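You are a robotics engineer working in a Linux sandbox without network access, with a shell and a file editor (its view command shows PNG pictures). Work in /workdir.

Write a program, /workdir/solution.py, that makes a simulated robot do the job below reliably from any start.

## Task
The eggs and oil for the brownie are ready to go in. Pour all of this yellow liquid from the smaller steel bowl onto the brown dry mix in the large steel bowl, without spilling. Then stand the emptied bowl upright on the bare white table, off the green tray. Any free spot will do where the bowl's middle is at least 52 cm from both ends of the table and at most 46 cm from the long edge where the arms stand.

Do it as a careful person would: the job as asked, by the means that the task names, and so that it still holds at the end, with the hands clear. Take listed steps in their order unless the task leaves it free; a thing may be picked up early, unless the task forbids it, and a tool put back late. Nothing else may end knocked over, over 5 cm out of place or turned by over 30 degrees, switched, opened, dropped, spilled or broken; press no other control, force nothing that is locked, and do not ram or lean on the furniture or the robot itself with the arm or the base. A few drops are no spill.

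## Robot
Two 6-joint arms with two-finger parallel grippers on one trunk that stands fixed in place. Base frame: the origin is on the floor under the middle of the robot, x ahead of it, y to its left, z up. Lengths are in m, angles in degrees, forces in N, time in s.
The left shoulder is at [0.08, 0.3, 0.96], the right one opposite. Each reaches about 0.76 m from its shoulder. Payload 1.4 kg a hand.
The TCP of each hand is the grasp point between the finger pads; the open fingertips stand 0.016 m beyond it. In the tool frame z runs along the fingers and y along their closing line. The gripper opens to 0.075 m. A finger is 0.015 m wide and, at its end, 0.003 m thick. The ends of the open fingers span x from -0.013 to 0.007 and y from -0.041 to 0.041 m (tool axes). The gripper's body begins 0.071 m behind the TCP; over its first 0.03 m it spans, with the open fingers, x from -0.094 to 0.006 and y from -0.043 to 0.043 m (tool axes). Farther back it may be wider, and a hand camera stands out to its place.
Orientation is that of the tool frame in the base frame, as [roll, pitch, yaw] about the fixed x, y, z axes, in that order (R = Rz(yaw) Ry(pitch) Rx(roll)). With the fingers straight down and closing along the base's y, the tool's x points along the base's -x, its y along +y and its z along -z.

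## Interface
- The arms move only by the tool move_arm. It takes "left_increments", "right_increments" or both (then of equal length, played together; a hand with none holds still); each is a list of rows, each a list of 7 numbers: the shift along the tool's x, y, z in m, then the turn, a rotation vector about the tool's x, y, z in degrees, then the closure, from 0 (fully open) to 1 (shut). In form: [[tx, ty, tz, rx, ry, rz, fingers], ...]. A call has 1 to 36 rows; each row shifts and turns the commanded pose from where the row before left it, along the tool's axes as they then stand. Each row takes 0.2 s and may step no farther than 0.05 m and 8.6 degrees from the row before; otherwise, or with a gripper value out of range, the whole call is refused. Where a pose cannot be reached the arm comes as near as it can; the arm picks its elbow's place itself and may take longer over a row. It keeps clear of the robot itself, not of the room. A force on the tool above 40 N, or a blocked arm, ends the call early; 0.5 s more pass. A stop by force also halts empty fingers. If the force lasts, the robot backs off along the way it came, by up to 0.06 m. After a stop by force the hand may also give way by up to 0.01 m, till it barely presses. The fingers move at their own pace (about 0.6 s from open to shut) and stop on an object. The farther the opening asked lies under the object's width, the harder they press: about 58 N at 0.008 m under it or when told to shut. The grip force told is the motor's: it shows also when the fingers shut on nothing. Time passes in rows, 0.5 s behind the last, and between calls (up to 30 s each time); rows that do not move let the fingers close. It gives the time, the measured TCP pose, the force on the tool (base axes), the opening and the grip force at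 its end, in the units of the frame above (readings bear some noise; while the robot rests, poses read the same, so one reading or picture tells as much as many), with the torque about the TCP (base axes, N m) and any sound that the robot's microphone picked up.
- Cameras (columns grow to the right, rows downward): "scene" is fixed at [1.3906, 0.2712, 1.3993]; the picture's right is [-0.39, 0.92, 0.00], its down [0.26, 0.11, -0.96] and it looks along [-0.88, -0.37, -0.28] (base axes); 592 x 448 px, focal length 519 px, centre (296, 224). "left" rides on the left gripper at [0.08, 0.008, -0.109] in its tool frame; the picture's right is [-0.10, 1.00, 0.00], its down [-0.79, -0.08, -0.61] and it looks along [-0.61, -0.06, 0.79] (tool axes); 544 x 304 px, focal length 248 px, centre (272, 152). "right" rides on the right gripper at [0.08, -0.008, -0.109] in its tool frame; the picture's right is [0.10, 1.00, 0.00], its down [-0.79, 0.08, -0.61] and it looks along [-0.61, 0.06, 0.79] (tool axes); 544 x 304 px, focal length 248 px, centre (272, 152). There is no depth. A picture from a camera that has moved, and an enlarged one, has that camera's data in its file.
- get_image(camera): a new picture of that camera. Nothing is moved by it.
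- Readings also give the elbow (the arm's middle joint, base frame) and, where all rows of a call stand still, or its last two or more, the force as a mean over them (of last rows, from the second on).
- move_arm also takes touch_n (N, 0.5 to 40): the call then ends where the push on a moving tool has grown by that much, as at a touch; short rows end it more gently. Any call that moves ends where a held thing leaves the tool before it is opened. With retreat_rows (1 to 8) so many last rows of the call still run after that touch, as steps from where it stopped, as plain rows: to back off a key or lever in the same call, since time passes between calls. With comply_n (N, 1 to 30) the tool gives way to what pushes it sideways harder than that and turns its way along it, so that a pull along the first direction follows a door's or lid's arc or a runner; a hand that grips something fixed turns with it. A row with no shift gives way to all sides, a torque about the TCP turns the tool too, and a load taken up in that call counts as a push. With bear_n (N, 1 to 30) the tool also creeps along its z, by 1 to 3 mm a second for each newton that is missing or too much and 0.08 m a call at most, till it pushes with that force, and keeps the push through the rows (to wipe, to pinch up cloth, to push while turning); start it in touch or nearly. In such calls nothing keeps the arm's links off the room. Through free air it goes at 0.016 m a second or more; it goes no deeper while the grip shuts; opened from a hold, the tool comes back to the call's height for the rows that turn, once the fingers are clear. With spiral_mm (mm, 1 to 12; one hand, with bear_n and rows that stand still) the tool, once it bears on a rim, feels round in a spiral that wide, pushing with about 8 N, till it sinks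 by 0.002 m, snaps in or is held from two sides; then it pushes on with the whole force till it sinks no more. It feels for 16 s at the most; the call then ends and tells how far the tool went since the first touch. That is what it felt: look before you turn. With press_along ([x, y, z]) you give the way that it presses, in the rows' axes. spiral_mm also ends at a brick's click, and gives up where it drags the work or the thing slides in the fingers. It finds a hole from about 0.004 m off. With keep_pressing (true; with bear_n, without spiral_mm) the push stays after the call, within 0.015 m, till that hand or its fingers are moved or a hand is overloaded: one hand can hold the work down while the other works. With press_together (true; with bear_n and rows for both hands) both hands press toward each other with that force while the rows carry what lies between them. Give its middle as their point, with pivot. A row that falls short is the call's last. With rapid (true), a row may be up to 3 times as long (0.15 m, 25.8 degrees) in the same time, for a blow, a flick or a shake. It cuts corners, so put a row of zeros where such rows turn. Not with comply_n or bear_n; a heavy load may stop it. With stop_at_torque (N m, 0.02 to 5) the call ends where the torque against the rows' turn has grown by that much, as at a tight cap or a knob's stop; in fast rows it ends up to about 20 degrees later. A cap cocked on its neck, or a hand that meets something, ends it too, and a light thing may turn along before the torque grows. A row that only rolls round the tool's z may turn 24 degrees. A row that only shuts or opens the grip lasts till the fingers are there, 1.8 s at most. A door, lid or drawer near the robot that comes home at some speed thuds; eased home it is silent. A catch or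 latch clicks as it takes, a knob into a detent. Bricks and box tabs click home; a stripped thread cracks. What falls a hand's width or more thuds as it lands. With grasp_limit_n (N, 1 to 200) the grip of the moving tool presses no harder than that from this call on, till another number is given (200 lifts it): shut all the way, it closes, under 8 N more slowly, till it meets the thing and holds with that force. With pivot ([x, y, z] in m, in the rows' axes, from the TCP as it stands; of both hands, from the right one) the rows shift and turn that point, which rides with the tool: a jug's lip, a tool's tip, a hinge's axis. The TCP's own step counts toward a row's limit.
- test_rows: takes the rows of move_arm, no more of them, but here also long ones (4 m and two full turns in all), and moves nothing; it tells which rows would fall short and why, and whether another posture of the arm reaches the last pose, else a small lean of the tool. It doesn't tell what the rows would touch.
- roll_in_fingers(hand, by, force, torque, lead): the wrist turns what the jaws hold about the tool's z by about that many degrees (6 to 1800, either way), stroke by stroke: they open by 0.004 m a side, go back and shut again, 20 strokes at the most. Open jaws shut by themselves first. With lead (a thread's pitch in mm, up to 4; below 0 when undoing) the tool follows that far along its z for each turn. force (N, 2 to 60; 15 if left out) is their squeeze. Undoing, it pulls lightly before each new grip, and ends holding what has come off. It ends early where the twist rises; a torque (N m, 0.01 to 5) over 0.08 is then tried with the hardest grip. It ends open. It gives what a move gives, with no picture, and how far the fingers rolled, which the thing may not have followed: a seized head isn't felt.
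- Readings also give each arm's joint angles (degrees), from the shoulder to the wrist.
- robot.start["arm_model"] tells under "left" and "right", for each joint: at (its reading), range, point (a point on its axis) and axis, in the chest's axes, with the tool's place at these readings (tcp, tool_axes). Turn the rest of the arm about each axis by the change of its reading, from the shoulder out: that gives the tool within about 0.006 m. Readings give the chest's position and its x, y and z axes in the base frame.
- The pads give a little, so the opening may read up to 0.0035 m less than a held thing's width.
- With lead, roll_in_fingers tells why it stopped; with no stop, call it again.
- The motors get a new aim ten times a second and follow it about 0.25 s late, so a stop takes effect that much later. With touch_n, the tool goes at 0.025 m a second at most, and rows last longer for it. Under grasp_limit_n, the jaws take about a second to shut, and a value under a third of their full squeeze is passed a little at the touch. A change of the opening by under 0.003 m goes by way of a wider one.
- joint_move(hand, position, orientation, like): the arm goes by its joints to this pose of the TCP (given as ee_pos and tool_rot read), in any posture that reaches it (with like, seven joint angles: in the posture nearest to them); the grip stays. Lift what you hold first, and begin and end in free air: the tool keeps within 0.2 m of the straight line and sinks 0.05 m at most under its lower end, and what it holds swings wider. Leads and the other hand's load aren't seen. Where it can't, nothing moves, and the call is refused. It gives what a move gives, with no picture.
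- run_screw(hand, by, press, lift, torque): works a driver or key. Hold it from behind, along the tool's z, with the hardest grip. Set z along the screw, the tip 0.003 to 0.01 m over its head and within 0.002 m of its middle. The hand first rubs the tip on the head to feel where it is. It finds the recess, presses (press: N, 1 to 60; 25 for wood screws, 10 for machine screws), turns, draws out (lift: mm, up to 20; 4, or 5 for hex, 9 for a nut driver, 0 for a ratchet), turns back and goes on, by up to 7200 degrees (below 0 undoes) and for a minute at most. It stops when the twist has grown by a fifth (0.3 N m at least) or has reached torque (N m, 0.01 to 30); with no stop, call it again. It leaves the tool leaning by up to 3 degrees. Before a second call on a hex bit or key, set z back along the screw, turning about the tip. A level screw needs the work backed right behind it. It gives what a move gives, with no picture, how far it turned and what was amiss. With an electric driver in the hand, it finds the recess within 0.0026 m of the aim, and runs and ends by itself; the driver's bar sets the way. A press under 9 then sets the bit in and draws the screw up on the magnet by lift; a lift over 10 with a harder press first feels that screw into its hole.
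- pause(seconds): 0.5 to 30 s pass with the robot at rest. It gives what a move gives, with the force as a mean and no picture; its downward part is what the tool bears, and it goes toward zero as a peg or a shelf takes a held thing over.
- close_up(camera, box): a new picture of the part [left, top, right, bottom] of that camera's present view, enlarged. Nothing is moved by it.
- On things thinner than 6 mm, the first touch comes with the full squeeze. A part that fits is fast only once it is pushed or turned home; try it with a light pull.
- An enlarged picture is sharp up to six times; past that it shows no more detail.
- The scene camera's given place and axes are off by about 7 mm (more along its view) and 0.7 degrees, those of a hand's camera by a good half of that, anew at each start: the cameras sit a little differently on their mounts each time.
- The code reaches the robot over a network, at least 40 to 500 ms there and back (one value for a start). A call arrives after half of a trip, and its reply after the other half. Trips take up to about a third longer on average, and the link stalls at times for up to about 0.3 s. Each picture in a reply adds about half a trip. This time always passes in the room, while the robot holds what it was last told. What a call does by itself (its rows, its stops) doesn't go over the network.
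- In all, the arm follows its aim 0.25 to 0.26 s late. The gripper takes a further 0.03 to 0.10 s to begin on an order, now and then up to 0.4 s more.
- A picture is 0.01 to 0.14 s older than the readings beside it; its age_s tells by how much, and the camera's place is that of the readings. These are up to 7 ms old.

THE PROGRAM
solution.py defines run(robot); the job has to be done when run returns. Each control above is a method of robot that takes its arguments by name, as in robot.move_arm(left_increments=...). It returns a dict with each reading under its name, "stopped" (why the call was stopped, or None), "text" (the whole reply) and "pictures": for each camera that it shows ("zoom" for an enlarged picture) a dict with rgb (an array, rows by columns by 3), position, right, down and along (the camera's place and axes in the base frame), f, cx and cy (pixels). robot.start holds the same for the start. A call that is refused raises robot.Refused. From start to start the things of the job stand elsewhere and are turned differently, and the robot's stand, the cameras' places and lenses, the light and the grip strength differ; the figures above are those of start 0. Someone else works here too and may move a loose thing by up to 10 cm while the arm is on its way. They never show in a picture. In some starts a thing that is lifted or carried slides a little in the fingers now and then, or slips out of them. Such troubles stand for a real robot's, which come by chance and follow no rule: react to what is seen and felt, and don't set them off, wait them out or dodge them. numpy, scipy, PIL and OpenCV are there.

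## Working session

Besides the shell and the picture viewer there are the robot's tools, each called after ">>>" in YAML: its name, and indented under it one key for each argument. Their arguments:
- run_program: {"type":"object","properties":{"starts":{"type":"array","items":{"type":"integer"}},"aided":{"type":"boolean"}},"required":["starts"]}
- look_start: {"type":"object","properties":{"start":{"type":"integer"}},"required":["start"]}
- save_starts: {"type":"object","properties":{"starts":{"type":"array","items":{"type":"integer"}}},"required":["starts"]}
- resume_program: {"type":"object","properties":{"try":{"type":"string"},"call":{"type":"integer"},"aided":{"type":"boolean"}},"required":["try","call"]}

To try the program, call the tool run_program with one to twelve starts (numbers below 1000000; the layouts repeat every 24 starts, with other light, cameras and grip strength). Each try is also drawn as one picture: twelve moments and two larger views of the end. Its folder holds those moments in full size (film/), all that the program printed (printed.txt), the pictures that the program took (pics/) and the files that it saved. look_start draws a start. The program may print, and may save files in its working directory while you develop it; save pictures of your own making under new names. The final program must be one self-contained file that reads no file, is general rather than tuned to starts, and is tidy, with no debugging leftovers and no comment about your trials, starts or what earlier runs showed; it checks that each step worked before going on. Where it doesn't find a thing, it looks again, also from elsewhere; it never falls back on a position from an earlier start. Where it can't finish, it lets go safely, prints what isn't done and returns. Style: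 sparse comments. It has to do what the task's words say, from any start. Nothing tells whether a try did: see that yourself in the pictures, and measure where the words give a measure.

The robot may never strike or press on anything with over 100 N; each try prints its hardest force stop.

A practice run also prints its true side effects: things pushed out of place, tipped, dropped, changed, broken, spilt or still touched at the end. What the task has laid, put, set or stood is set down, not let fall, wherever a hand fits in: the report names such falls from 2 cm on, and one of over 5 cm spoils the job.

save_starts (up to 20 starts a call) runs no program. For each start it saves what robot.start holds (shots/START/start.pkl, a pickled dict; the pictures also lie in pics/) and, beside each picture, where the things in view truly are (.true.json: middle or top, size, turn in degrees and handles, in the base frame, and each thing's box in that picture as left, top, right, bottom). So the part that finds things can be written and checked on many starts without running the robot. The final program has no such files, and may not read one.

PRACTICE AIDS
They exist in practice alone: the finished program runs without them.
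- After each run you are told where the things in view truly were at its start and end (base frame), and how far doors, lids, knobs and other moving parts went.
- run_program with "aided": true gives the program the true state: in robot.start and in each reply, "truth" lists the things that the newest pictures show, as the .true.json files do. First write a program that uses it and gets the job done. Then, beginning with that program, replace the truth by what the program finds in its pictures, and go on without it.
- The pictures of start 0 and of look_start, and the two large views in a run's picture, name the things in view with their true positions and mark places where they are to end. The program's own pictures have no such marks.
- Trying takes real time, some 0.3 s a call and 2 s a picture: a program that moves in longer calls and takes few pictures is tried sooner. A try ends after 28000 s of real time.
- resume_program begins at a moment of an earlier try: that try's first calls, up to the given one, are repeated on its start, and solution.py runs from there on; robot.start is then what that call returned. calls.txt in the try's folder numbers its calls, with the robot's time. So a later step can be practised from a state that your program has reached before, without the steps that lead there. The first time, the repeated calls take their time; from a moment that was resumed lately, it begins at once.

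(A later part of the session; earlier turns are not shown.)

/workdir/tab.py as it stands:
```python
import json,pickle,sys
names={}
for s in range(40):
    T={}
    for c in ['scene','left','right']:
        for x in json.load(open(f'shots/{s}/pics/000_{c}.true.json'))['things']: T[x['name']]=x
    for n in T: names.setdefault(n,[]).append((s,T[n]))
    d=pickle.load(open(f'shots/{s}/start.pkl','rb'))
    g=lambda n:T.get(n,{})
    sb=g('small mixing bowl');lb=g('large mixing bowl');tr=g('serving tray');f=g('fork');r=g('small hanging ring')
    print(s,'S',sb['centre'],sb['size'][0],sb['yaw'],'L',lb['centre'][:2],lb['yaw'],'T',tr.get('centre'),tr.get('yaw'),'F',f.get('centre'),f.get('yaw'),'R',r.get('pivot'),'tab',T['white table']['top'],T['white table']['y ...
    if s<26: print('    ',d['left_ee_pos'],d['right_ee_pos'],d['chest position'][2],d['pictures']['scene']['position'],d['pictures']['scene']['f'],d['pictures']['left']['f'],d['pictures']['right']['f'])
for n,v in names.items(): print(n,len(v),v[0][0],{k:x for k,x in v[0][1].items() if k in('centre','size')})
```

View /tmp/m1.png

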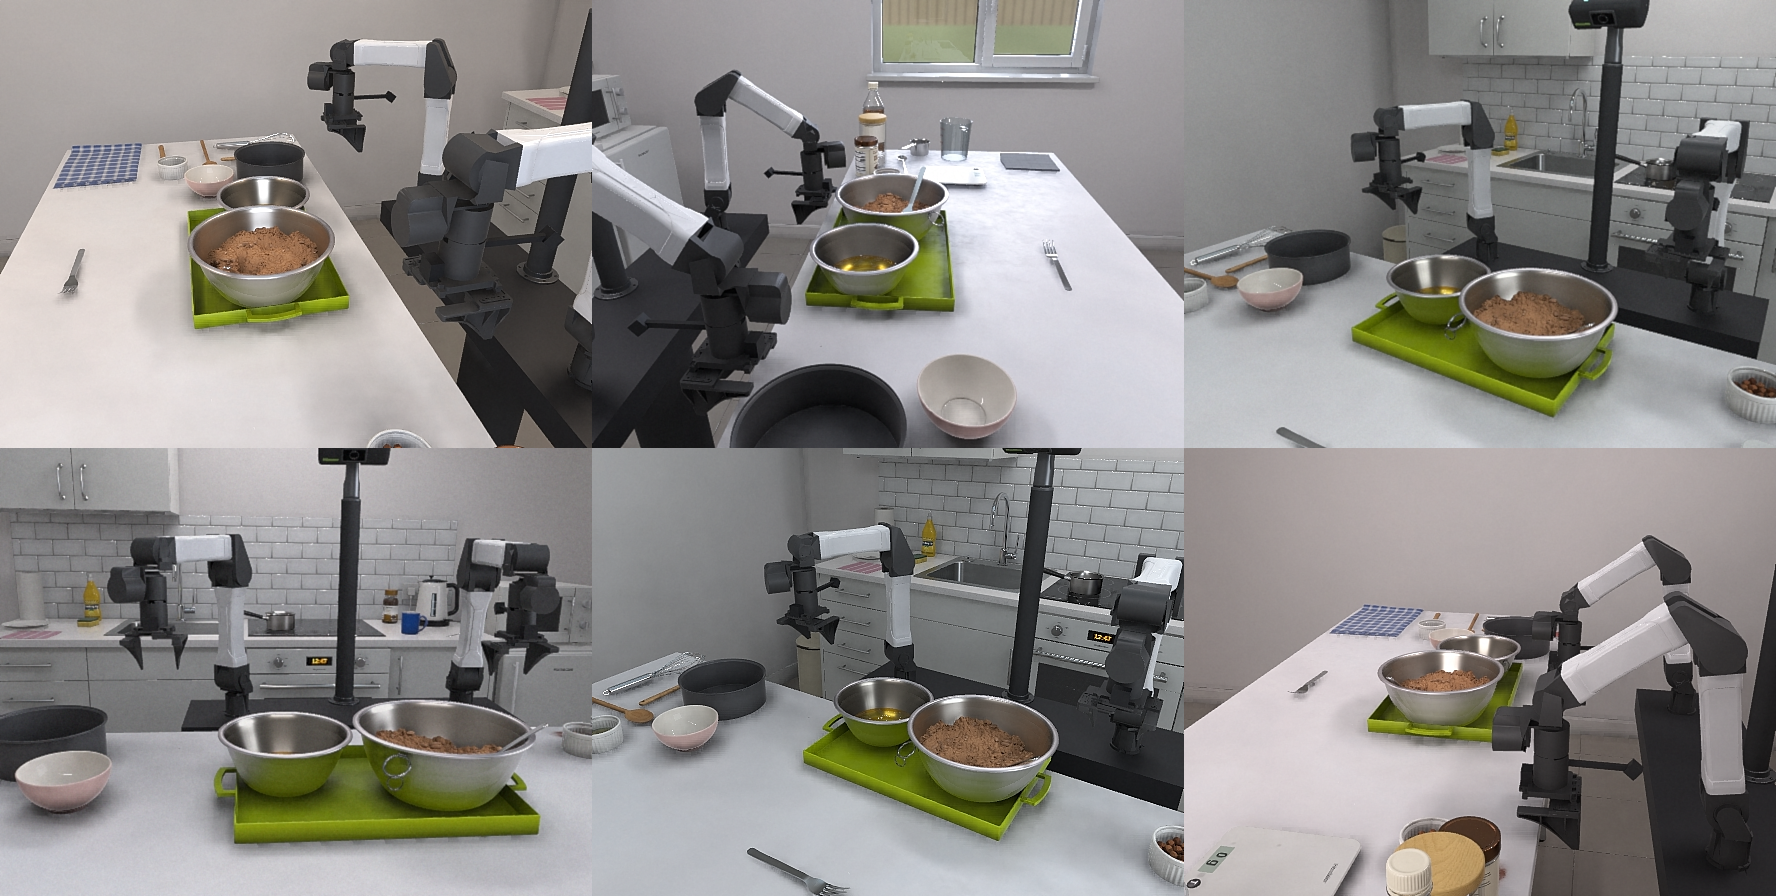

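View /tmp/m2.png

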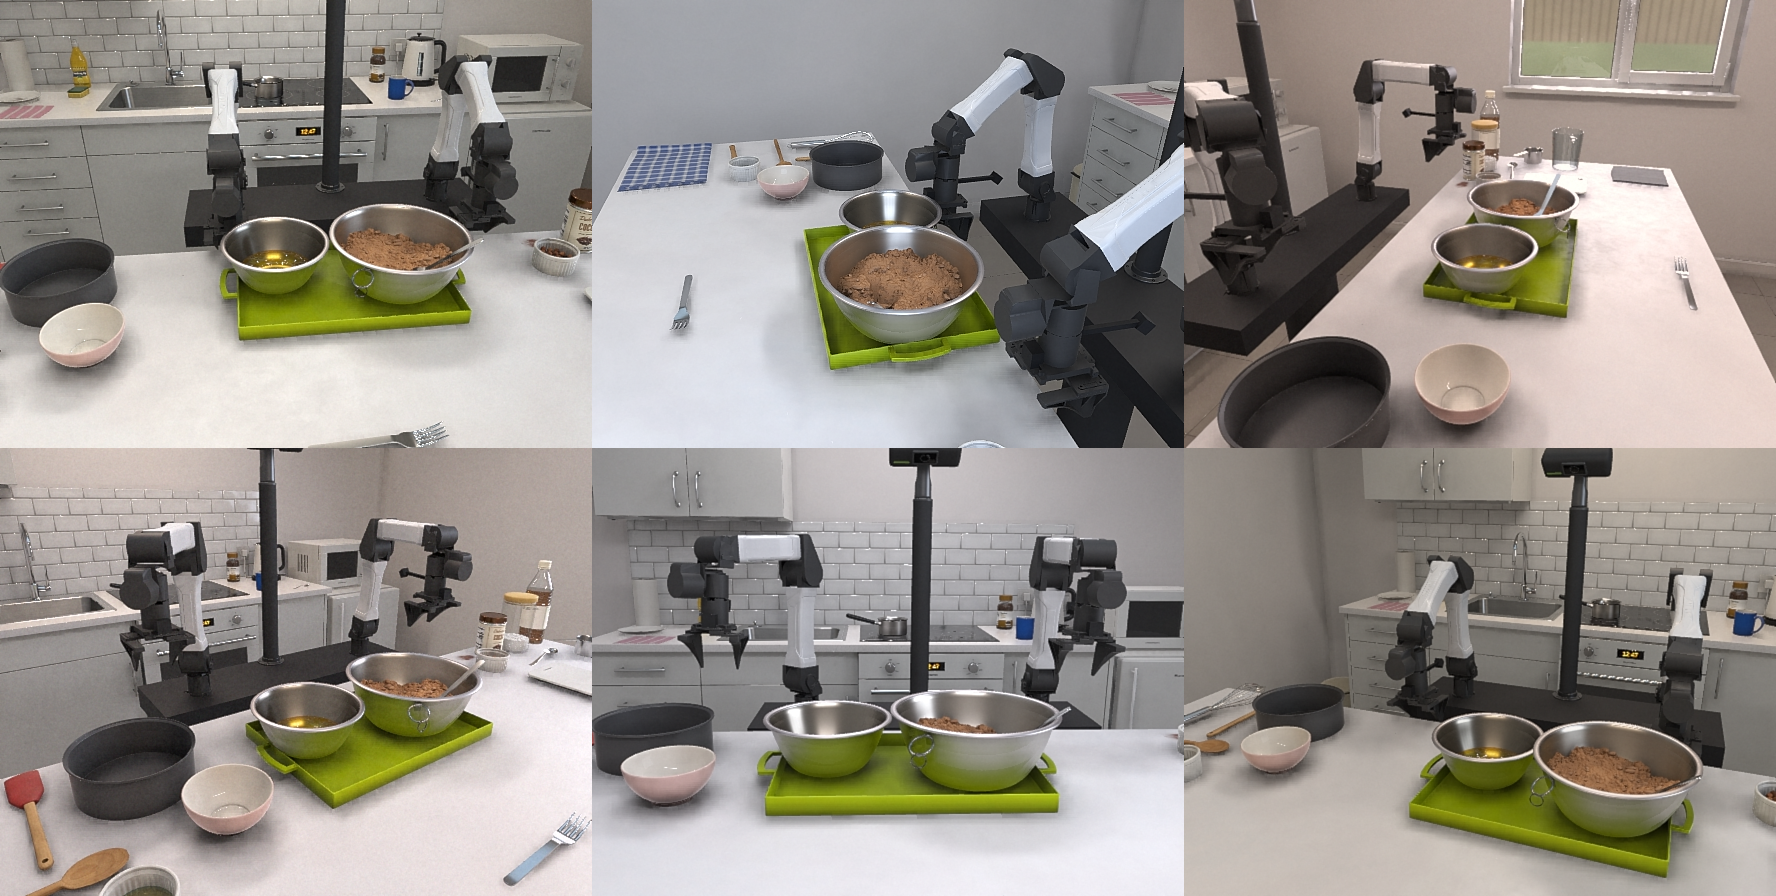

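View /tmp/m3.png

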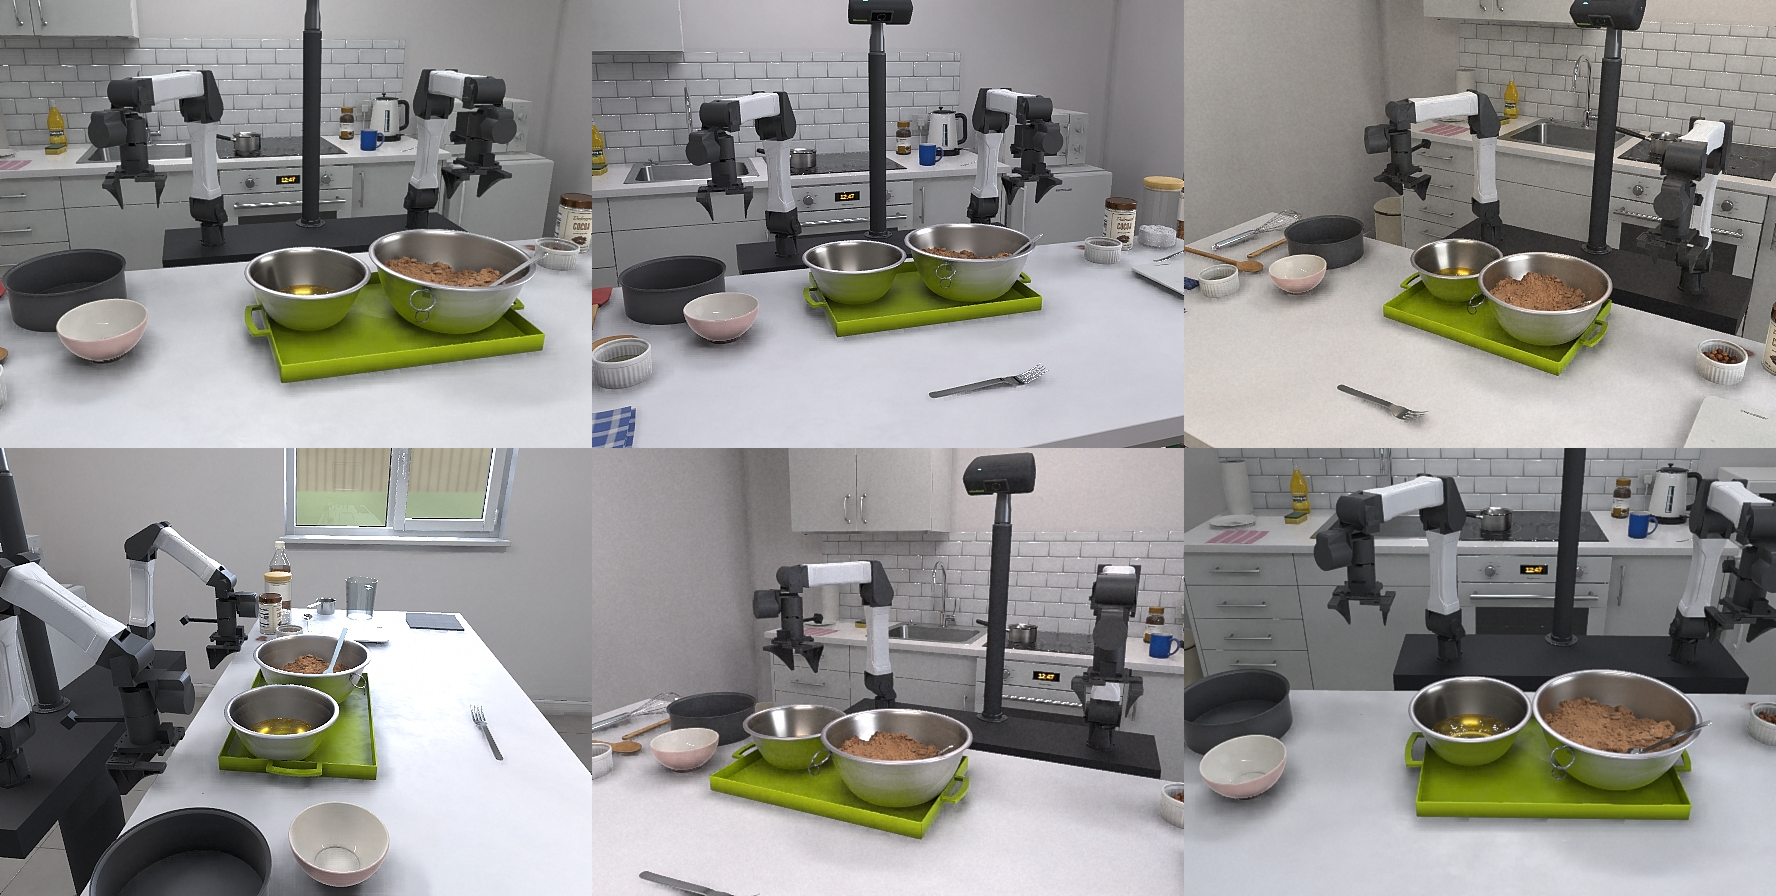

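```bash
cd /workdir; cat shots/1/pics/000_scene.true.json; echo; sed -i "s/T\['white table'\]\['top'\],T\['white table'\]\['yaw'\]/g('white table').get('top'),g('white table').get('yaw')/" tab.py; python3 tab.py
```

```text
{"time_s": 0.0, "things": [{"name": "small mixing bowl", "centre": [0.532, -0.23, 0.95], "size": [0.219, 0.219, 0.092], "yaw": 90.0, "tilt": 0, "foot_top_z": [0.904, 0.996], "box": [225, 267, 357, 368]}, {"name": "large mixing bowl", "centre": [0.572, 0.015, 0.961], "size": [0.28, 0.28, 0.115], "yaw": 90.0, "tilt": 0, "foot_top_z": [0.904, 1.019], "box": [227, 191, 362, 275]}, {"name": "cake tin", "centre": [0.465, -0.535, 0.937], "size": [0.21, 0.207, 0.075], "yaw": 90.0, "tilt": 0, "foot_top_z": [0.9, 0.975], "box": [197, 413, 343, 448]}, {"name": "hazelnut dish", "centre": [0.47, 0.495, 0.923], "size": [0.09, 0.088, 0.046], "yaw": 90.0, "tilt": 0, "foot_top_z": [0.9, 0.946], "box": [223, 160, 254, 186]}, {"name": "lid", "centre": [0.39, 0.6, 1.02], "size": [0.086, 0.086, 0.018], "yaw": 75.0, "tilt": 0, "foot_top_z": [1.011, 1.029], "box": [208, 125, 223, 139]}, {"name": "cocoa tin", "centre": [0.39, 0.6, 0.963], "size": [0.078, 0.078, 0.126], "yaw": 75.0, "tilt": 0, "foot_top_z": [0.9, 1.026], "box": [198, 135, 224, 173]}, {"name": "silicone spatula", "centre": [0.465, -0.695, 0.906], "size": [0.266, 0.054, 0.013], "yaw": -178.0, "tilt": 0, "foot_top_z": [0.9, 0.913], "handles": [[0.514, -0.693, 0.907]]}, {"name": "small hanging ring", "centre": [0.453, -0.168, 0.965], "moves": "turns", "axis": [-0.62, -0.79, 0.0], "pivot": [0.453, -0.168, 0.981], "now": 90.0, "shut_open": [8.0, 100.0]}, {"name": "fork", "centre": [0.624, 0.074, 0.98], "size": [0.198, 0.028, 0.017], "yaw": -111.0, "tilt": 138, "foot_top_z": [0.908, 1.052], "box": [303, 181, 323, 254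]}, {"name": "cereal bowl", "centre": [0.648, -0.447, 0.931], "size": [0.135, 0.133, 0.061], "yaw": 90.0, "tilt": 0, "foot_top_z": [0.9, 0.961], "box": [347, 378, 448, 448]}, {"name": "lid", "centre": [0.4, 0.72, 1.067], "size": [0.1, 0.1, 0.025], "yaw": 90.0, "tilt": 0, "foot_top_z": [1.054, 1.08], "box": [197, 99, 227, 113]}, {"name": "sugar jar", "centre": [0.4, 0.72, 0.982], "size": [0.1, 0.1, 0.164], "yaw": 90.0, "tilt": 0, "foot_top_z": [0.9, 1.064], "box": [198, 106, 230, 156]}, {"name": "whisk", "centre": [0.475, -0.79, 0.927], "size": [0.289, 0.056, 0.053], "yaw": 168.0, "tilt": 0, "foot_top_z": [0.9, 0.953], "handles": [[0.554, -0.805, 0.914]]}]}
0 S [0.5, -0.161, 0.95] 0.219 90.0 L [0.54, 0.084] 90.0 T [0.537, -0.028, 0.915] 90.0 F [0.592, 0.143, 0.98] -111.0 R [0.421, -0.099, 0.981] tab [0.57, -0.05, 0.9] 90.0
     [0.3063, 0.3012, 1.0332] [0.2352, -0.4615, 1.0337] 0.9599 [1.3906 0.2712 1.3993] 518.7 248.0 248.0
1 S [0.532, -0.23, 0.95] 0.219 90.0 L [0.572, 0.015] 90.0 T None None F [0.624, 0.074, 0.98] -111.0 R [0.453, -0.168, 0.981] tab None None
     [0.3065, 0.302, 1.0335] [0.24, -0.4637, 1.0347] 0.9602 [ 0.4475 -0.9045  1.5207] 506.3 248.0 248.0
2 S [0.486, -0.111, 0.95] 0.219 90.0 L [0.526, 0.134] 90.0 T [0.523, 0.022, 0.915] 90.0 F [0.578, 0.193, 0.98] -111.0 R None tab [0.62, 0.0, 0.9] 90.0
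     [0.3063, 0.2978, 0.885] [0.3064, -0.2977, 0.8846] 0.9601 [1.4602 0.0867 1.482 ] 555.5 248.0 248.0
3 S [0.442, -0.161, 0.95] 0.219 90.0 L [0.482, 0.084] 90.0 T [0.479, -0.028, 0.915] 90.0 F [0.534, 0.143, 0.98] -111.0 R None tab [0.62, -0.05, 0.9] 90.0
     [0.303, 0.3, 0.8857] [0.2912, -0.3772, 0.884] 0.96 [0.7638 0.8753 1.4271] 541.2 248.0 248.0
4 S [0.487, -0.161, 0.95] 0.219 90.0 L [0.527, 0.084] 90.0 T [0.524, -0.028, 0.915] 90.0 F [0.579, 0.143, 0.98] -111.0 R [0.408, -0.099, 0.981] tab [0.57, -0.05, 0.9] 90.0
     [0.3056, 0.3005, 1.0334] [0.237, -0.462, 1.0343] 0.96 [ 1.4582 -0.2055  1.3269] 558.8 248.0 248.0
5 S [0.532, -0.158, 0.95] 0.219 90.0 L [0.572, 0.087] 90.0 T [0.569, -0.025, 0.915] 90.0 F [0.624, 0.146, 0.98] -111.0 R [0.453, -0.096, 0.981] tab [0.57, -0.15, 0.9] 90.0
     [0.306, 0.3001, 1.0334] [0.2394, -0.4654, 1.0349] 0.9602 [ 1.4979 -0.0559  1.3023] 522.2 248.0 248.0
6 S [0.532, -0.26, 0.95] 0.219 90.0 L [0.572, -0.015] 90.0 T None None F [0.624, 0.044, 0.98] -111.0 R [0.453, -0.198, 0.981] tab None None
     [0.3056, 0.2999, 1.033] [0.2384, -0.4615, 1.0343] 0.96 [0.6737 0.8395 1.4985] 510.8 248.0 248.0
7 S [0.518, -0.011, 0.95] 0.219 90.0 L [0.558, 0.234] 90.0 T [0.555, 0.122, 0.915] 90.0 F [0.61, 0.293, 0.98] -111.0 R None tab [0.62, 0.1, 0.9] 90.0
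     [0.2899, 0.378, 0.8861] [0.3059, -0.3, 0.8845] 0.9599 [ 0.6295 -0.8292  1.4347] 461.9 248.0 248.0
8 S [0.484, -0.161, 0.95] 0.219 90.0 L [0.524, 0.084] 90.0 T [0.521, -0.028, 0.915] 90.0 F [0.576, 0.143, 0.98] -111.0 R None tab [0.57, -0.05, 0.9] 90.0
     [0.3098, 0.2992, 1.0336] [0.2383, -0.4612, 1.0345] 0.9602 [1.3016 0.4443 1.433 ] 527.2 248.0 248.0
9 S [0.597, -0.211, 0.95] 0.219 90.0 L [0.637, 0.034] 90.0 T None None F [0.689, 0.093, 0.98] -111.0 R [0.518, -0.149, 0.981] tab [0.57, -0.1, 0.9] 90.0
     [0.306, 0.3002, 1.0332] [0.2366, -0.4625, 1.0347] 0.9599 [ 1.466  -0.2734  1.2968] 555.5 248.0 248.0
10 S [0.387, -0.161, 0.95] 0.219 90.0 L [0.427, 0.084] 90.0 T [0.424, -0.028, 0.915] 90.0 F [0.479, 0.143, 0.98] -111.0 R None tab [0.57, -0.05, 0.9] 90.0
     [0.3058, 0.2999, 1.0328] [0.2381, -0.4617, 1.0337] 0.96 [1.2649 0.4064 1.5316] 533.2 248.0 248.0
11 S [0.582, -0.3, 0.95] 0.219 90.0 L [0.622, -0.055] 90.0 T [0.619, -0.167, 0.915] 90.0 F None None R None tab None None
     [0.3069, 0.3017, 0.8852] [0.3063, -0.2979, 0.8844] 0.96 [0.3089 1.1944 1.4918] 615.4 248.0 248.0
12 S [0.508, -0.211, 0.95] 0.219 90.0 L [0.548, 0.034] 90.0 T [0.545, -0.078, 0.915] 90.0 F [0.6, 0.093, 0.98] -111.0 R None tab [0.62, -0.1, 0.9] 90.0
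     [0.305, 0.3024, 0.8847] [0.3062, -0.3001, 0.8846] 0.96 [ 1.4371 -0.2763  1.5202] 522.7 248.0 248.0
13 S [0.49, -0.161, 0.95] 0.219 90.0 L [0.53, 0.084] 90.0 T [0.527, -0.028, 0.915] 90.0 F [0.582, 0.143, 0.98] -111.0 R None tab None None
     [0.307, 0.3003, 0.8842] [0.2998, -0.2457, 0.8844] 0.9601 [0.7312 0.8433 1.5096] 536.4 248.0 248.0
14 S [0.598, -0.211, 0.95] 0.219 90.0 L [0.638, 0.034] 90.0 T None None F [0.69, 0.093, 0.98] -111.0 R [0.519, -0.149, 0.981] tab [0.57, -0.1, 0.9] 90.0
     [0.3063, 0.2984, 1.0327] [0.2376, -0.4617, 1.0341] 0.9601 [ 0.7791 -1.0055  1.4047] 446.9 248.0 248.0
15 S [0.532, -0.269, 0.95] 0.219 90.0 L [0.572, -0.024] 90.0 T None None F [0.624, 0.035, 0.98] -111.0 R [0.453, -0.207, 0.981] tab None None
     [0.3081, 0.3015, 1.0332] [0.2362, -0.4624, 1.0344] 0.9599 [ 1.1722 -0.7437  1.3523] 445.5 248.0 248.0
16 S [0.532, -0.214, 0.95] 0.219 90.0 L [0.572, 0.031] 90.0 T None None F [0.624, 0.09, 0.98] -111.0 R [0.453, -0.152, 0.981] tab None None
     [0.3057, 0.2999, 1.0333] [0.2347, -0.4599, 1.0341] 0.9598 [ 1.463  -0.1459  1.2743] 562.5 248.0 248.0
17 S [0.582, -0.031, 0.95] 0.219 90.0 L [0.622, 0.214] 90.0 T [0.619, 0.102, 0.915] 90.0 F [0.674, 0.273, 0.98] -111.0 R None tab [0.62, 0.0, 0.9] 90.0
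     [0.3067, 0.3018, 0.8847] [0.3061, -0.3008, 0.8841] 0.9599 [1.4535 0.2868 1.4265] 529.4 248.0 248.0
18 S [0.603, -0.161, 0.95] 0.219 90.0 L [0.643, 0.084] 90.0 T None None F [0.695, 0.143, 0.98] -111.0 R None tab [0.57, -0.05, 0.9] 90.0
     [0.3058, 0.2981, 1.0328] [0.2374, -0.4605, 1.0334] 0.9598 [ 1.4187 -0.3519  1.3474] 517.2 248.0 248.0
19 S [0.532, -0.218, 0.95] 0.219 90.0 L [0.572, 0.027] 90.0 T None None F [0.624, 0.086, 0.98] -111.0 R [0.453, -0.156, 0.981] tab [0.57, -0.05, 0.9] 90.0
     [0.3058, 0.3028, 1.0333] [0.2379, -0.4612, 1.0344] 0.9599 [ 1.7348 -0.5035  1.4027] 615.4 248.0 248.0
20 S [0.464, -0.161, 0.95] 0.219 90.0 L [0.504, 0.084] 90.0 T [0.501, -0.028, 0.915] 90.0 F [0.556, 0.143, 0.98] -111.0 R None tab [0.57, -0.05, 0.9] 90.0
     [0.3054, 0.3001, 1.0332] [0.2376, -0.4615, 1.0341] 0.9598 [1.5799 0.5695 1.6104] 615.4 248.0 248.0
21 S [0.582, -0.207, 0.95] 0.219 90.0 L [0.622, 0.038] 90.0 T [0.619, -0.074, 0.915] 90.0 F [0.674, 0.097, 0.98] -111.0 R None tab None None
     [0.3071, 0.2982, 0.8849] [0.3057, -0.2981, 0.8842] 0.9601 [ 0.6919 -0.9754  1.4044] 459.1 248.0 248.0
22 S [0.532, -0.298, 0.95] 0.219 90.0 L [0.572, -0.053] 90.0 T None None F [0.624, 0.006, 0.98] -111.0 R None tab None None
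     [0.3034, 0.298, 1.0319] [0.2375, -0.4622, 1.0343] 0.96 [1.401  0.2849 1.3613] 515.2 248.0 248.0
23 S [0.532, -0.23, 0.95] 0.219 90.0 L [0.572, 0.015] 90.0 T None None F [0.624, 0.074, 0.98] -111.0 R [0.453, -0.168, 0.981] tab [0.57, -0.15, 0.9] 90.0
     [0.3057, 0.3001, 1.0339] [0.2356, -0.4595, 1.0343] 0.9598 [ 1.4257 -0.1994  1.5357] 584.2 248.0 248.0
24 S [0.5, -0.161, 0.95] 0.219 90.0 L [0.54, 0.084] 90.0 T [0.537, -0.028, 0.915] 90.0 F [0.592, 0.143, 0.98] -111.0 R [0.421, -0.099, 0.981] tab [0.57, -0.05, 0.9] 90.0
     [0.3061, 0.3011, 1.0334] [0.2353, -0.4613, 1.0339] 0.9599 [1.3254 0.3869 1.4355] 521.0 248.0 248.0
25 S [0.532, -0.23, 0.95] 0.219 90.0 L [0.572, 0.015] 90.0 T None None F [0.624, 0.074, 0.98] -111.0 R [0.453, -0.168, 0.981] tab None None
     [0.3066, 0.302, 1.0334] [0.2401, -0.4635, 1.0346] 0.9599 [0.8821 0.8274 1.3737] 540.3 248.0 248.0
26 S [0.486, -0.111, 0.95] 0.219 90.0 L [0.526, 0.134] 90.0 T [0.523, 0.022, 0.915] 90.0 F [0.578, 0.193, 0.98] -111.0 R None tab None None
27 S [0.442, -0.161, 0.95] 0.219 90.0 L [0.482, 0.084] 90.0 T [0.479, -0.028, 0.915] 90.0 F [0.534, 0.143, 0.98] -111.0 R None tab [0.62, -0.05, 0.9] 90.0
28 S [0.487, -0.161, 0.95] 0.219 90.0 L [0.527, 0.084] 90.0 T [0.524, -0.028, 0.915] 90.0 F [0.579, 0.143, 0.98] -111.0 R None tab [0.57, -0.05, 0.9] 90.0
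29 S [0.532, -0.158, 0.95] 0.219 90.0 L [0.572, 0.087] 90.0 T [0.569, -0.025, 0.915] 90.0 F [0.624, 0.146, 0.98] -111.0 R [0.453, -0.096, 0.981] tab [0.57, -0.15, 0.9] 90.0
30 S [0.532, -0.26, 0.95] 0.219 90.0 L [0.572, -0.015] 90.0 T None None F [0.624, 0.044, 0.98] -111.0 R [0.453, -0.198, 0.981] tab None None
31 S [0.518, -0.011, 0.95] 0.219 90.0 L [0.558, 0.234] 90.0 T [0.555, 0.122, 0.915] 90.0 F [0.61, 0.293, 0.98] -111.0 R None tab None None
32 S [0.484, -0.161, 0.95] 0.219 90.0 L [0.524, 0.084] 90.0 T [0.521, -0.028, 0.915] 90.0 F [0.576, 0.143, 0.98] -111.0 R None tab [0.57, -0.05, 0.9] 90.0
33 S [0.597, -0.211, 0.95] 0.219 90.0 L [0.637, 0.034] 90.0 T None None F [0.689, 0.093, 0.98] -111.0 R [0.518, -0.149, 0.981] tab [0.57, -0.1, 0.9] 90.0
34 S [0.387, -0.161, 0.95] 0.219 90.0 L [0.427, 0.084] 90.0 T [0.424, -0.028, 0.915] 90.0 F [0.479, 0.143, 0.98] -111.0 R None tab [0.57, -0.05, 0.9] 90.0
35 S [0.582, -0.3, 0.95] 0.219 90.0 L [0.622, -0.055] 90.0 T [0.619, -0.167, 0.915] 90.0 F None None R None tab None None
36 S [0.508, -0.211, 0.95] 0.219 90.0 L [0.548, 0.034] 90.0 T [0.545, -0.078, 0.915] 90.0 F [0.6, 0.093, 0.98] -111.0 R None tab None None
37 S [0.49, -0.161, 0.95] 0.219 90.0 L [0.53, 0.084] 90.0 T [0.527, -0.028, 0.915] 90.0 F [0.582, 0.143, 0.98] -111.0 R None tab [0.62, -0.05, 0.9] 90.0
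38 S [0.598, -0.211, 0.95] 0.219 90.0 L [0.638, 0.034] 90.0 T None None F [0.69, 0.093, 0.98] -111.0 R [0.519, -0.149, 0.981] tab [0.57, -0.1, 0.9] 90.0
39 S [0.532, -0.269, 0.95] 0.219 90.0 L [0.572, -0.024] 90.0 T None None F [0.624, 0.035, 0.98] -111.0 R [0.453, -0.207, 0.981] tab None None
small mixing bowl 40 0 {'centre': [0.5, -0.161, 0.95], 'size': [0.219, 0.219, 0.092]}
large mixing bowl 40 0 {'centre': [0.54, 0.084, 0.961], 'size': [0.28, 0.28, 0.115]}
white table 25 0 {'size': [0.8, 0.44]}
hazelnut dish 40 0 {'centre': [0.47, 0.445, 0.923], 'size': [0.09, 0.088, 0.046]}
cocoa tin 34 0 {'centre': [0.39, 0.55, 0.963], 'size': [0.078, 0.078, 0.126]}
cake tin 40 0 {'centre': [0.465, -0.585, 0.937], 'size': [0.21, 0.207, 0.075]}
fork 38 0 {'centre': [0.592, 0.143, 0.98], 'size': [0.198, 0.028, 0.017]}
silicone spatula 29 0 {'centre': [0.465, -0.745, 0.906], 'size': [0.266, 0.054, 0.013]}
small hanging ring 18 0 {'centre': [0.421, -0.099, 0.965]}
serving tray 25 0 {'centre': [0.537, -0.028, 0.915], 'size': [0.497, 0.29, 0.03]}
cereal bowl 35 0 {'centre': [0.648, -0.497, 0.931], 'size': [0.135, 0.133, 0.061]}
spoon 11 0 {'centre': [0.515, 0.65, 0.909], 'size': [0.189, 0.039, 0.018]}
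lid 29 1 {'centre': [0.4, 0.72, 1.067], 'size': [0.1, 0.1, 0.025]}
sugar jar 16 1 {'centre': [0.4, 0.72, 0.982], 'size': [0.1, 0.1, 0.164]}
whisk 3 1 {'centre': [0.475, -0.79, 0.927], 'size': [0.289, 0.056, 0.053]}
large hanging ring 8 2 {'centre': [0.636, 0.033, 0.992]}
split ring 5 2 {'centre': [0.65, 0.029, 0.973]}
kitchen scale 6 5 {'centre': [0.685, 0.425, 0.909], 'size': [0.17, 0.22, 0.018]}
```

```bash
cd /workdir; cat > solution.py <<'E'
import numpy as np, time, pickle
def proj(p,X):
    d=np.asarray(X)-p['position']
    return np.array([p['cx']+p['f']*(d@p['right'])/(d@p['along']),p['cy']+p['f']*(d@p['down'])/(d@p['along'])])
def run(robot):
    s=robot.start
    T={x['name']:x for x in s['truth']} if isinstance(s['truth'],list) else s['truth']
    print(type(s['truth']), list(T))
    print([a for a in dir(robot) if not a.startswith('_')])
    for n in ['small mixing bowl','large mixing bowl']:
        c=proj(s['pictures']['scene'],T[n]['centre'])
        w=75 if n[0]=='s' else 100
        r=robot.close_up(camera='scene',box=[c[0]-w,c[1]-w*.75,c[0]+w,c[1]+w*.75])
        print({k:v for k,v in r.items() if k not in('pictures','truth')})
        for cn,p in r['pictures'].items(): print(cn,{a:(b if a!='rgb' else b.shape) for a,b in p.items()})
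    c=proj(s['pictures']['scene'],np.array(T['small mixing bowl']['centre'])+[0,-0.1,0.04])
    r=robot.close_up(camera='scene',box=[c[0]-24,c[1]-18,c[0]+24,c[1]+18])
    r=robot.move_arm(right_increments=[[0,0,-0.01,0,-3,0,0]]*8)
    print({k:v for k,v in r.items() if k not in('pictures','truth')}, list(r['pictures']))
    r=robot.test_rows(right_increments=[[0,0,-0.2,0,0,0,0]])
    print({k:v for k,v in r.items() if k not in('pictures','truth')})
    r=robot.get_image(camera='right')
    print({k:v for k,v in r.items() if k not in('pictures','truth')}, list(r['pictures']))
    r=robot.pause(seconds=0.5)
    print({k:v for k,v in r.items() if k not in('pictures',)}, list(r['pictures']))
E
```

```text
(no output)
```

>>> run_program:
  starts: [16]
  aided: true

```text
start 16: the program ran to its end; ended at 3 s after 7 calls; force stops 0; side effects: none; picture: runs/003_start16/film.png
truly, at the start (base frame, m): small mixing bowl middle [0.532, -0.214, 0.95], turned 90.0 degrees; large mixing bowl middle [0.572, 0.031, 0.961], turned 90.0 degrees; cake tin middle [0.465, -0.535, 0.937], turned 90.0 degrees; hazelnut dish middle [0.47, 0.495, 0.923], turned 90.0 degrees; cocoa tin middle [0.39, 0.6, 0.963], turned 75.0 degrees; silicone spatula middle [0.465, -0.695, 0.906], turned -178.0 degrees; fork middle [0.624, 0.09, 0.98], turned -111.0 degrees; small hanging ring middle [0.453, -0.152, 0.965], turned to 90.0 degrees (shut 8.0, open 100.0); cereal bowl middle [0.648, -0.447, 0.931], turned 90.0 degrees; whisk middle [0.475, -0.79, 0.927], turned 168.0 degrees
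truly, at the end (base frame, m): small mixing bowl middle [0.532, -0.214, 0.95], turned 90.0 degrees; large mixing bowl middle [0.572, 0.031, 0.961], turned 90.0 degrees; cake tin middle [0.465, -0.535, 0.937], turned 90.0 degrees; hazelnut dish middle [0.47, 0.495, 0.923], turned 90.0 degrees; cocoa tin middle [0.39, 0.6, 0.963], turned 75.0 degrees; silicone spatula middle [0.465, -0.695, 0.906], turned -178.0 degrees; fork middle [0.624, 0.09, 0.98], turned -111.0 degrees; small hanging ring middle [0.453, -0.152, 0.965], turned to 90.0 degrees (shut 8.0, open 100.0); cereal bowl middle [0.648, -0.447, 0.931], turned 90.0 degrees; whisk middle [0.475, -0.79, 0.927], turned 168.0 degrees
truly, parts that move: small hanging ring turns from 8 (shut) to 100 (open) degrees: 90 at the start, 90 to 90 on the way, 90 at the end
bow: [0.0819, -0.316, 1.2239]\nchest position: [0.0001, -0.0, 0.9598]\nchest axes: [[1.0, 0.0, 0.0], [0.0, 1.0, 0.0], [0.0, 0.0, 1.0]]', 'clock': 3.0, 'left_ee_pos': [0.3056, 0.3, 1.0333], 'left_tool_rot': [-179.6, 0.1, -179.9], 'left_force': [0.6, -0.6, -0.8], 'left_mean force': [0.15, -0.02, 0.15], 'left_moment': [-0.02, -0.02, 0.02], 'left_width': 0.0749, 'left_finger_force': 0.1, 'left_joint angles': [-0.3, 4.8, 0.0, 87.4, 87.7, 89.6, -0.2], 'left_elbow': [0.102, 0.3001, 1.223], 'right_ee_pos': [0.2347, -0.4599, 1.0341], 'right_tool_rot': [179.7, -0.6, 179.6], 'right_force': [-0.2, -0.3, 0.7], 'right_mean force': [-0.26, -0.07, -0.04], 'right_moment': [0.0, -0.01, 0.03], 'right_width': 0.0749, 'right_finger_force': 0.1, 'right_joint angles': [-36.2, 1.5, 0.0, 90.9, 88.3, 90.1, -35.8], 'right_elbow': [0.0819, -0.316, 1.2239], 'chest position': [0.0001, -0.0, 0.9598], 'chest axes': [[1.0, 0.0, 0.0], [0.0, 1.0, 0.0], [0.0, 0.0, 1.0]], 'truth': [{'name':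 'small mixing bowl', 'centre': [0.532, -0.214, 0.95], 'size': [0.219, 0.219, 0.092], 'yaw': 90.0, 'tilt': 0, 'foot_top_z': [0.904, 0.996]}, {'name': 'large mixing bowl', 'centre': [0.572, 0.031, 0.961], 'size': [0.28, 0.28, 0.115], 'yaw': 90.0, 'tilt': 0, 'foot_top_z': [0.904, 1.019]}, {'name': 'cake tin', 'centre': [0.465, -0.535, 0.937], 'size': [0.21, 0.207, 0.075], 'yaw': 90.0, 'tilt': 0, 'foot_top_z': [0.9, 0.975]}, {'name': 'hazelnut dish', 'centre': [0.47, 0.495, 0.923], 'size': [0.09, 0.088, 0.046], 'yaw': 90.0, 'tilt': 0, 'foot_top_z': [0.9, 0.946]}, {'name': 'cocoa tin', 'centre': [0.39, 0.6, 0.963], 'size': [0.078, 0.078, 0.126], 'yaw': 75.0, 'tilt': 0, 'foot_top_z': [0.9, 1.026]}, {'name': 'silicone spatula', 'centre': [0.465, -0.695, 0.906], 'size': [0.266, 0.054, 0.013], 'yaw': -178.0, 'tilt': 0, 'foot_top_z': [0.9, 0.913], 'handles': [[0.514, -0.693, 0.907]]}, {'name': 'fork', 'centre': [0.624, 0.09, 0.98], 'size': [0.198, 0.028, 0.017], 'yaw': -111.0, 'tilt': 138, 'foot_top_z': [0.908, 1.052]}, {'name': 'small hanging ring', 'centre': [0.453, -0.152, 0.965], 'moves': 'turns', 'axis': [-0.62, -0.79, 0.0], 'pivot': [0.453, -0.152, 0.981], 'now': 90.0, 'shut_open': [8.0, 100.0]}, {'name': 'cereal bowl', 'centre': [0.648, -0.447, 0.931], 'size': [0.135, 0.133, 0.061], 'yaw': 90.0, 'tilt': 0, 'foot_top_z': [0.9, 0.961]}, {'name': 'whisk', 'centre': [0.475, -0.79, 0.927], 'size': [0.289, 0.056, 0.053], 'yaw': 168.0, 'tilt': 0, 'foot_top_z': [0.9, 0.953], 'handles': [[0.554, -0.805, 0.914]]}]} []
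```

```bash
cd /workdir; ls -R runs/003_start16; cat runs/003_start16/calls.txt; cut -c1-1300 runs/003_start16/printed.txt | head -9
```

```text
runs/003_start16:
calls.txt
film
film.png
pics
printed.txt
solution.py

runs/003_start16/film:
00_0s.png
01_0s.png
02_0s.png
03_0s.png
04_0s.png
05_0s.png
06_3s.png
07_3s.png
08_3s.png
09_3s.png
10_3s.png
11_3s.png

runs/003_start16/pics:
000_left.json
000_left.png
000_right.json
000_right.png
000_scene.json
000_scene.png
001_zoom.json
001_zoom.png
002_zoom.json
002_zoom.png
003_zoom.json
003_zoom.png
006_right.json
006_right.png
1 0.1 s close_up
2 0.3 s close_up
3 0.5 s close_up
4 1.5 s move_arm
5 1.6 s test_rows
6 1.7 s get_image
7 3.0 s pause
<class 'list'> ['small mixing bowl', 'large mixing bowl', 'cake tin', 'hazelnut dish', 'cocoa tin', 'silicone spatula', 'fork', 'small hanging ring', 'cereal bowl', 'whisk']
['Refused', 'start']
{'stopped': None, 'text': '3.95 times; it has an f, cx and cy of its own', '3.95 times; it has an f, cx and cy of its own': ''}
zoom {'position': array([ 1.463 , -0.1459,  1.2743]), 'right': array([0.0564, 0.9984, 0.    ]), 'down': array([ 0.205 , -0.0116, -0.9787]), 'along': array([-0.9771,  0.0552, -0.2054]), 'f': 2220.2, 'cx': 571.1, 'cy': -66.7, 'age_s': 0.032, 'rgb': (448, 592, 3)}
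{'stopped': None, 'text': '2.96 times; it has an f, cx and cy of its own', '2.96 times; it has an f, cx and cy of its own': ''}
zoom {'position': array([ 1.463 , -0.1459,  1.2743]), 'right': array([0.0564, 0.9984, 0.    ]), 'down': array([ 0.205 , -0.0116, -0.9787]), 'along': array([-0.9771,  0.0552, -0.2054]), 'f': 1665.1, 'cx': 73.4, 'cy': 9.1, 'age_s': 0.041, 'rgb': (448, 592, 3)}
{'stopped': None, 'text': "clock: 1.5\nleft_ee_pos: [0.3056, 0.3, 1.0333]\nleft_tool_rot: [-179.6, 0.1, -179.9]\nleft_force: [-0.1, -0.3, 0.3]\nleft_moment: [0.0, -0.06, -0.01]\nleft_width: 0.0749\nleft_finger_force: 0.0\nleft_joint angles: [-0.3, 4.8, 0.0, 87.4, 87.7, 89.6, -0.2]\nleft_elbow: [0.102, 0.3001, 1.223]\nright_ee_pos: [0.2347, -0.4599, 1.0341]\nright_tool_rot: [179.7, -0.6, 179.6]\nright_force: [-0.6, -0.2, -0.4]\nright_moment: [-0.01, -0.01, -0.01]\nright_width: 0.0749\nright_finger_force: 0.2\nright_joint angles: [-36.2, 1.5, 0.0, 90.9, 88.3, 90.1, -35.8]\nright_elbow: [0.0819, -0.316, 1.2239]\nright hand out of reach, approached as far as the arm can: row 1 (row 1: joint 4 at its end (1 is at the shoulder); short by 0.01 m and 3.0 degrees)\nright joints allow a turn about the tool's z of: [0.0, 0.0]\nchest position: [0.0001, -0.0, 0.9598]\nchest axes: [[1.0, 0.0, 0.0], [0.0, 1.0, 0.0], [0.0, 0.0, 1.0]]", 'clock': 1.5, 'left_ee_pos': [0.3056, 0.3, 1.0333], 'left_tool_rot': [-179.6, 0.1, -179.9], 'left_force': [-0.1, -0.3, 0.3], 'left_moment': [0.0, -0.06, -0.01], 'left_width': 0.0749, 'left_finger_force': 0.0, 'left_joint angles': [-0.3, 4.8, 0.0, 87.4, 87.7, 89.6, -0.2], 'left_elbow': [0.102, 0.3001, 1.223], 'right_ee_pos': [0.2347, -0.4599, 1.0341], 'right_tool_r
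{'stopped': None, 'text': 'right hand would fall short: row 1 (row 1: joint 4 at its end (1 is at the shoulder); short by 0.201 m and 0.0 degrees; no clear posture reaches the last pose from here)', 'right hand would fall short': 'row 1 (row 1: joint 4 at its end (1 is at the shoulder); short by 0.201 m and 0.0 degrees; no clear posture reaches the last pose from here)'}
{'stopped': None, 'text': 'taken', 'taken': ''} ['right']
```

```bash
cd /workdir; cat > mont.py <<'E'
import sys
from PIL import Image
out=sys.argv[1]; n=int(sys.argv[2]); fs=sys.argv[3:]
ims=[Image.open(f).convert('RGB') for f in fs]
w=max(i.width for i in ims);h=max(i.height for i in ims)
W=Image.new('RGB',(w*n,h*((len(ims)+n-1)//n)))
for k,i in enumerate(ims): W.paste(i,((k%n)*w,(k//n)*h))
W.save(out)
E
python3 mont.py /tmp/a.png 3 runs/003_start16/pics/00[123]_zoom.png
```

```text
(no output)
```

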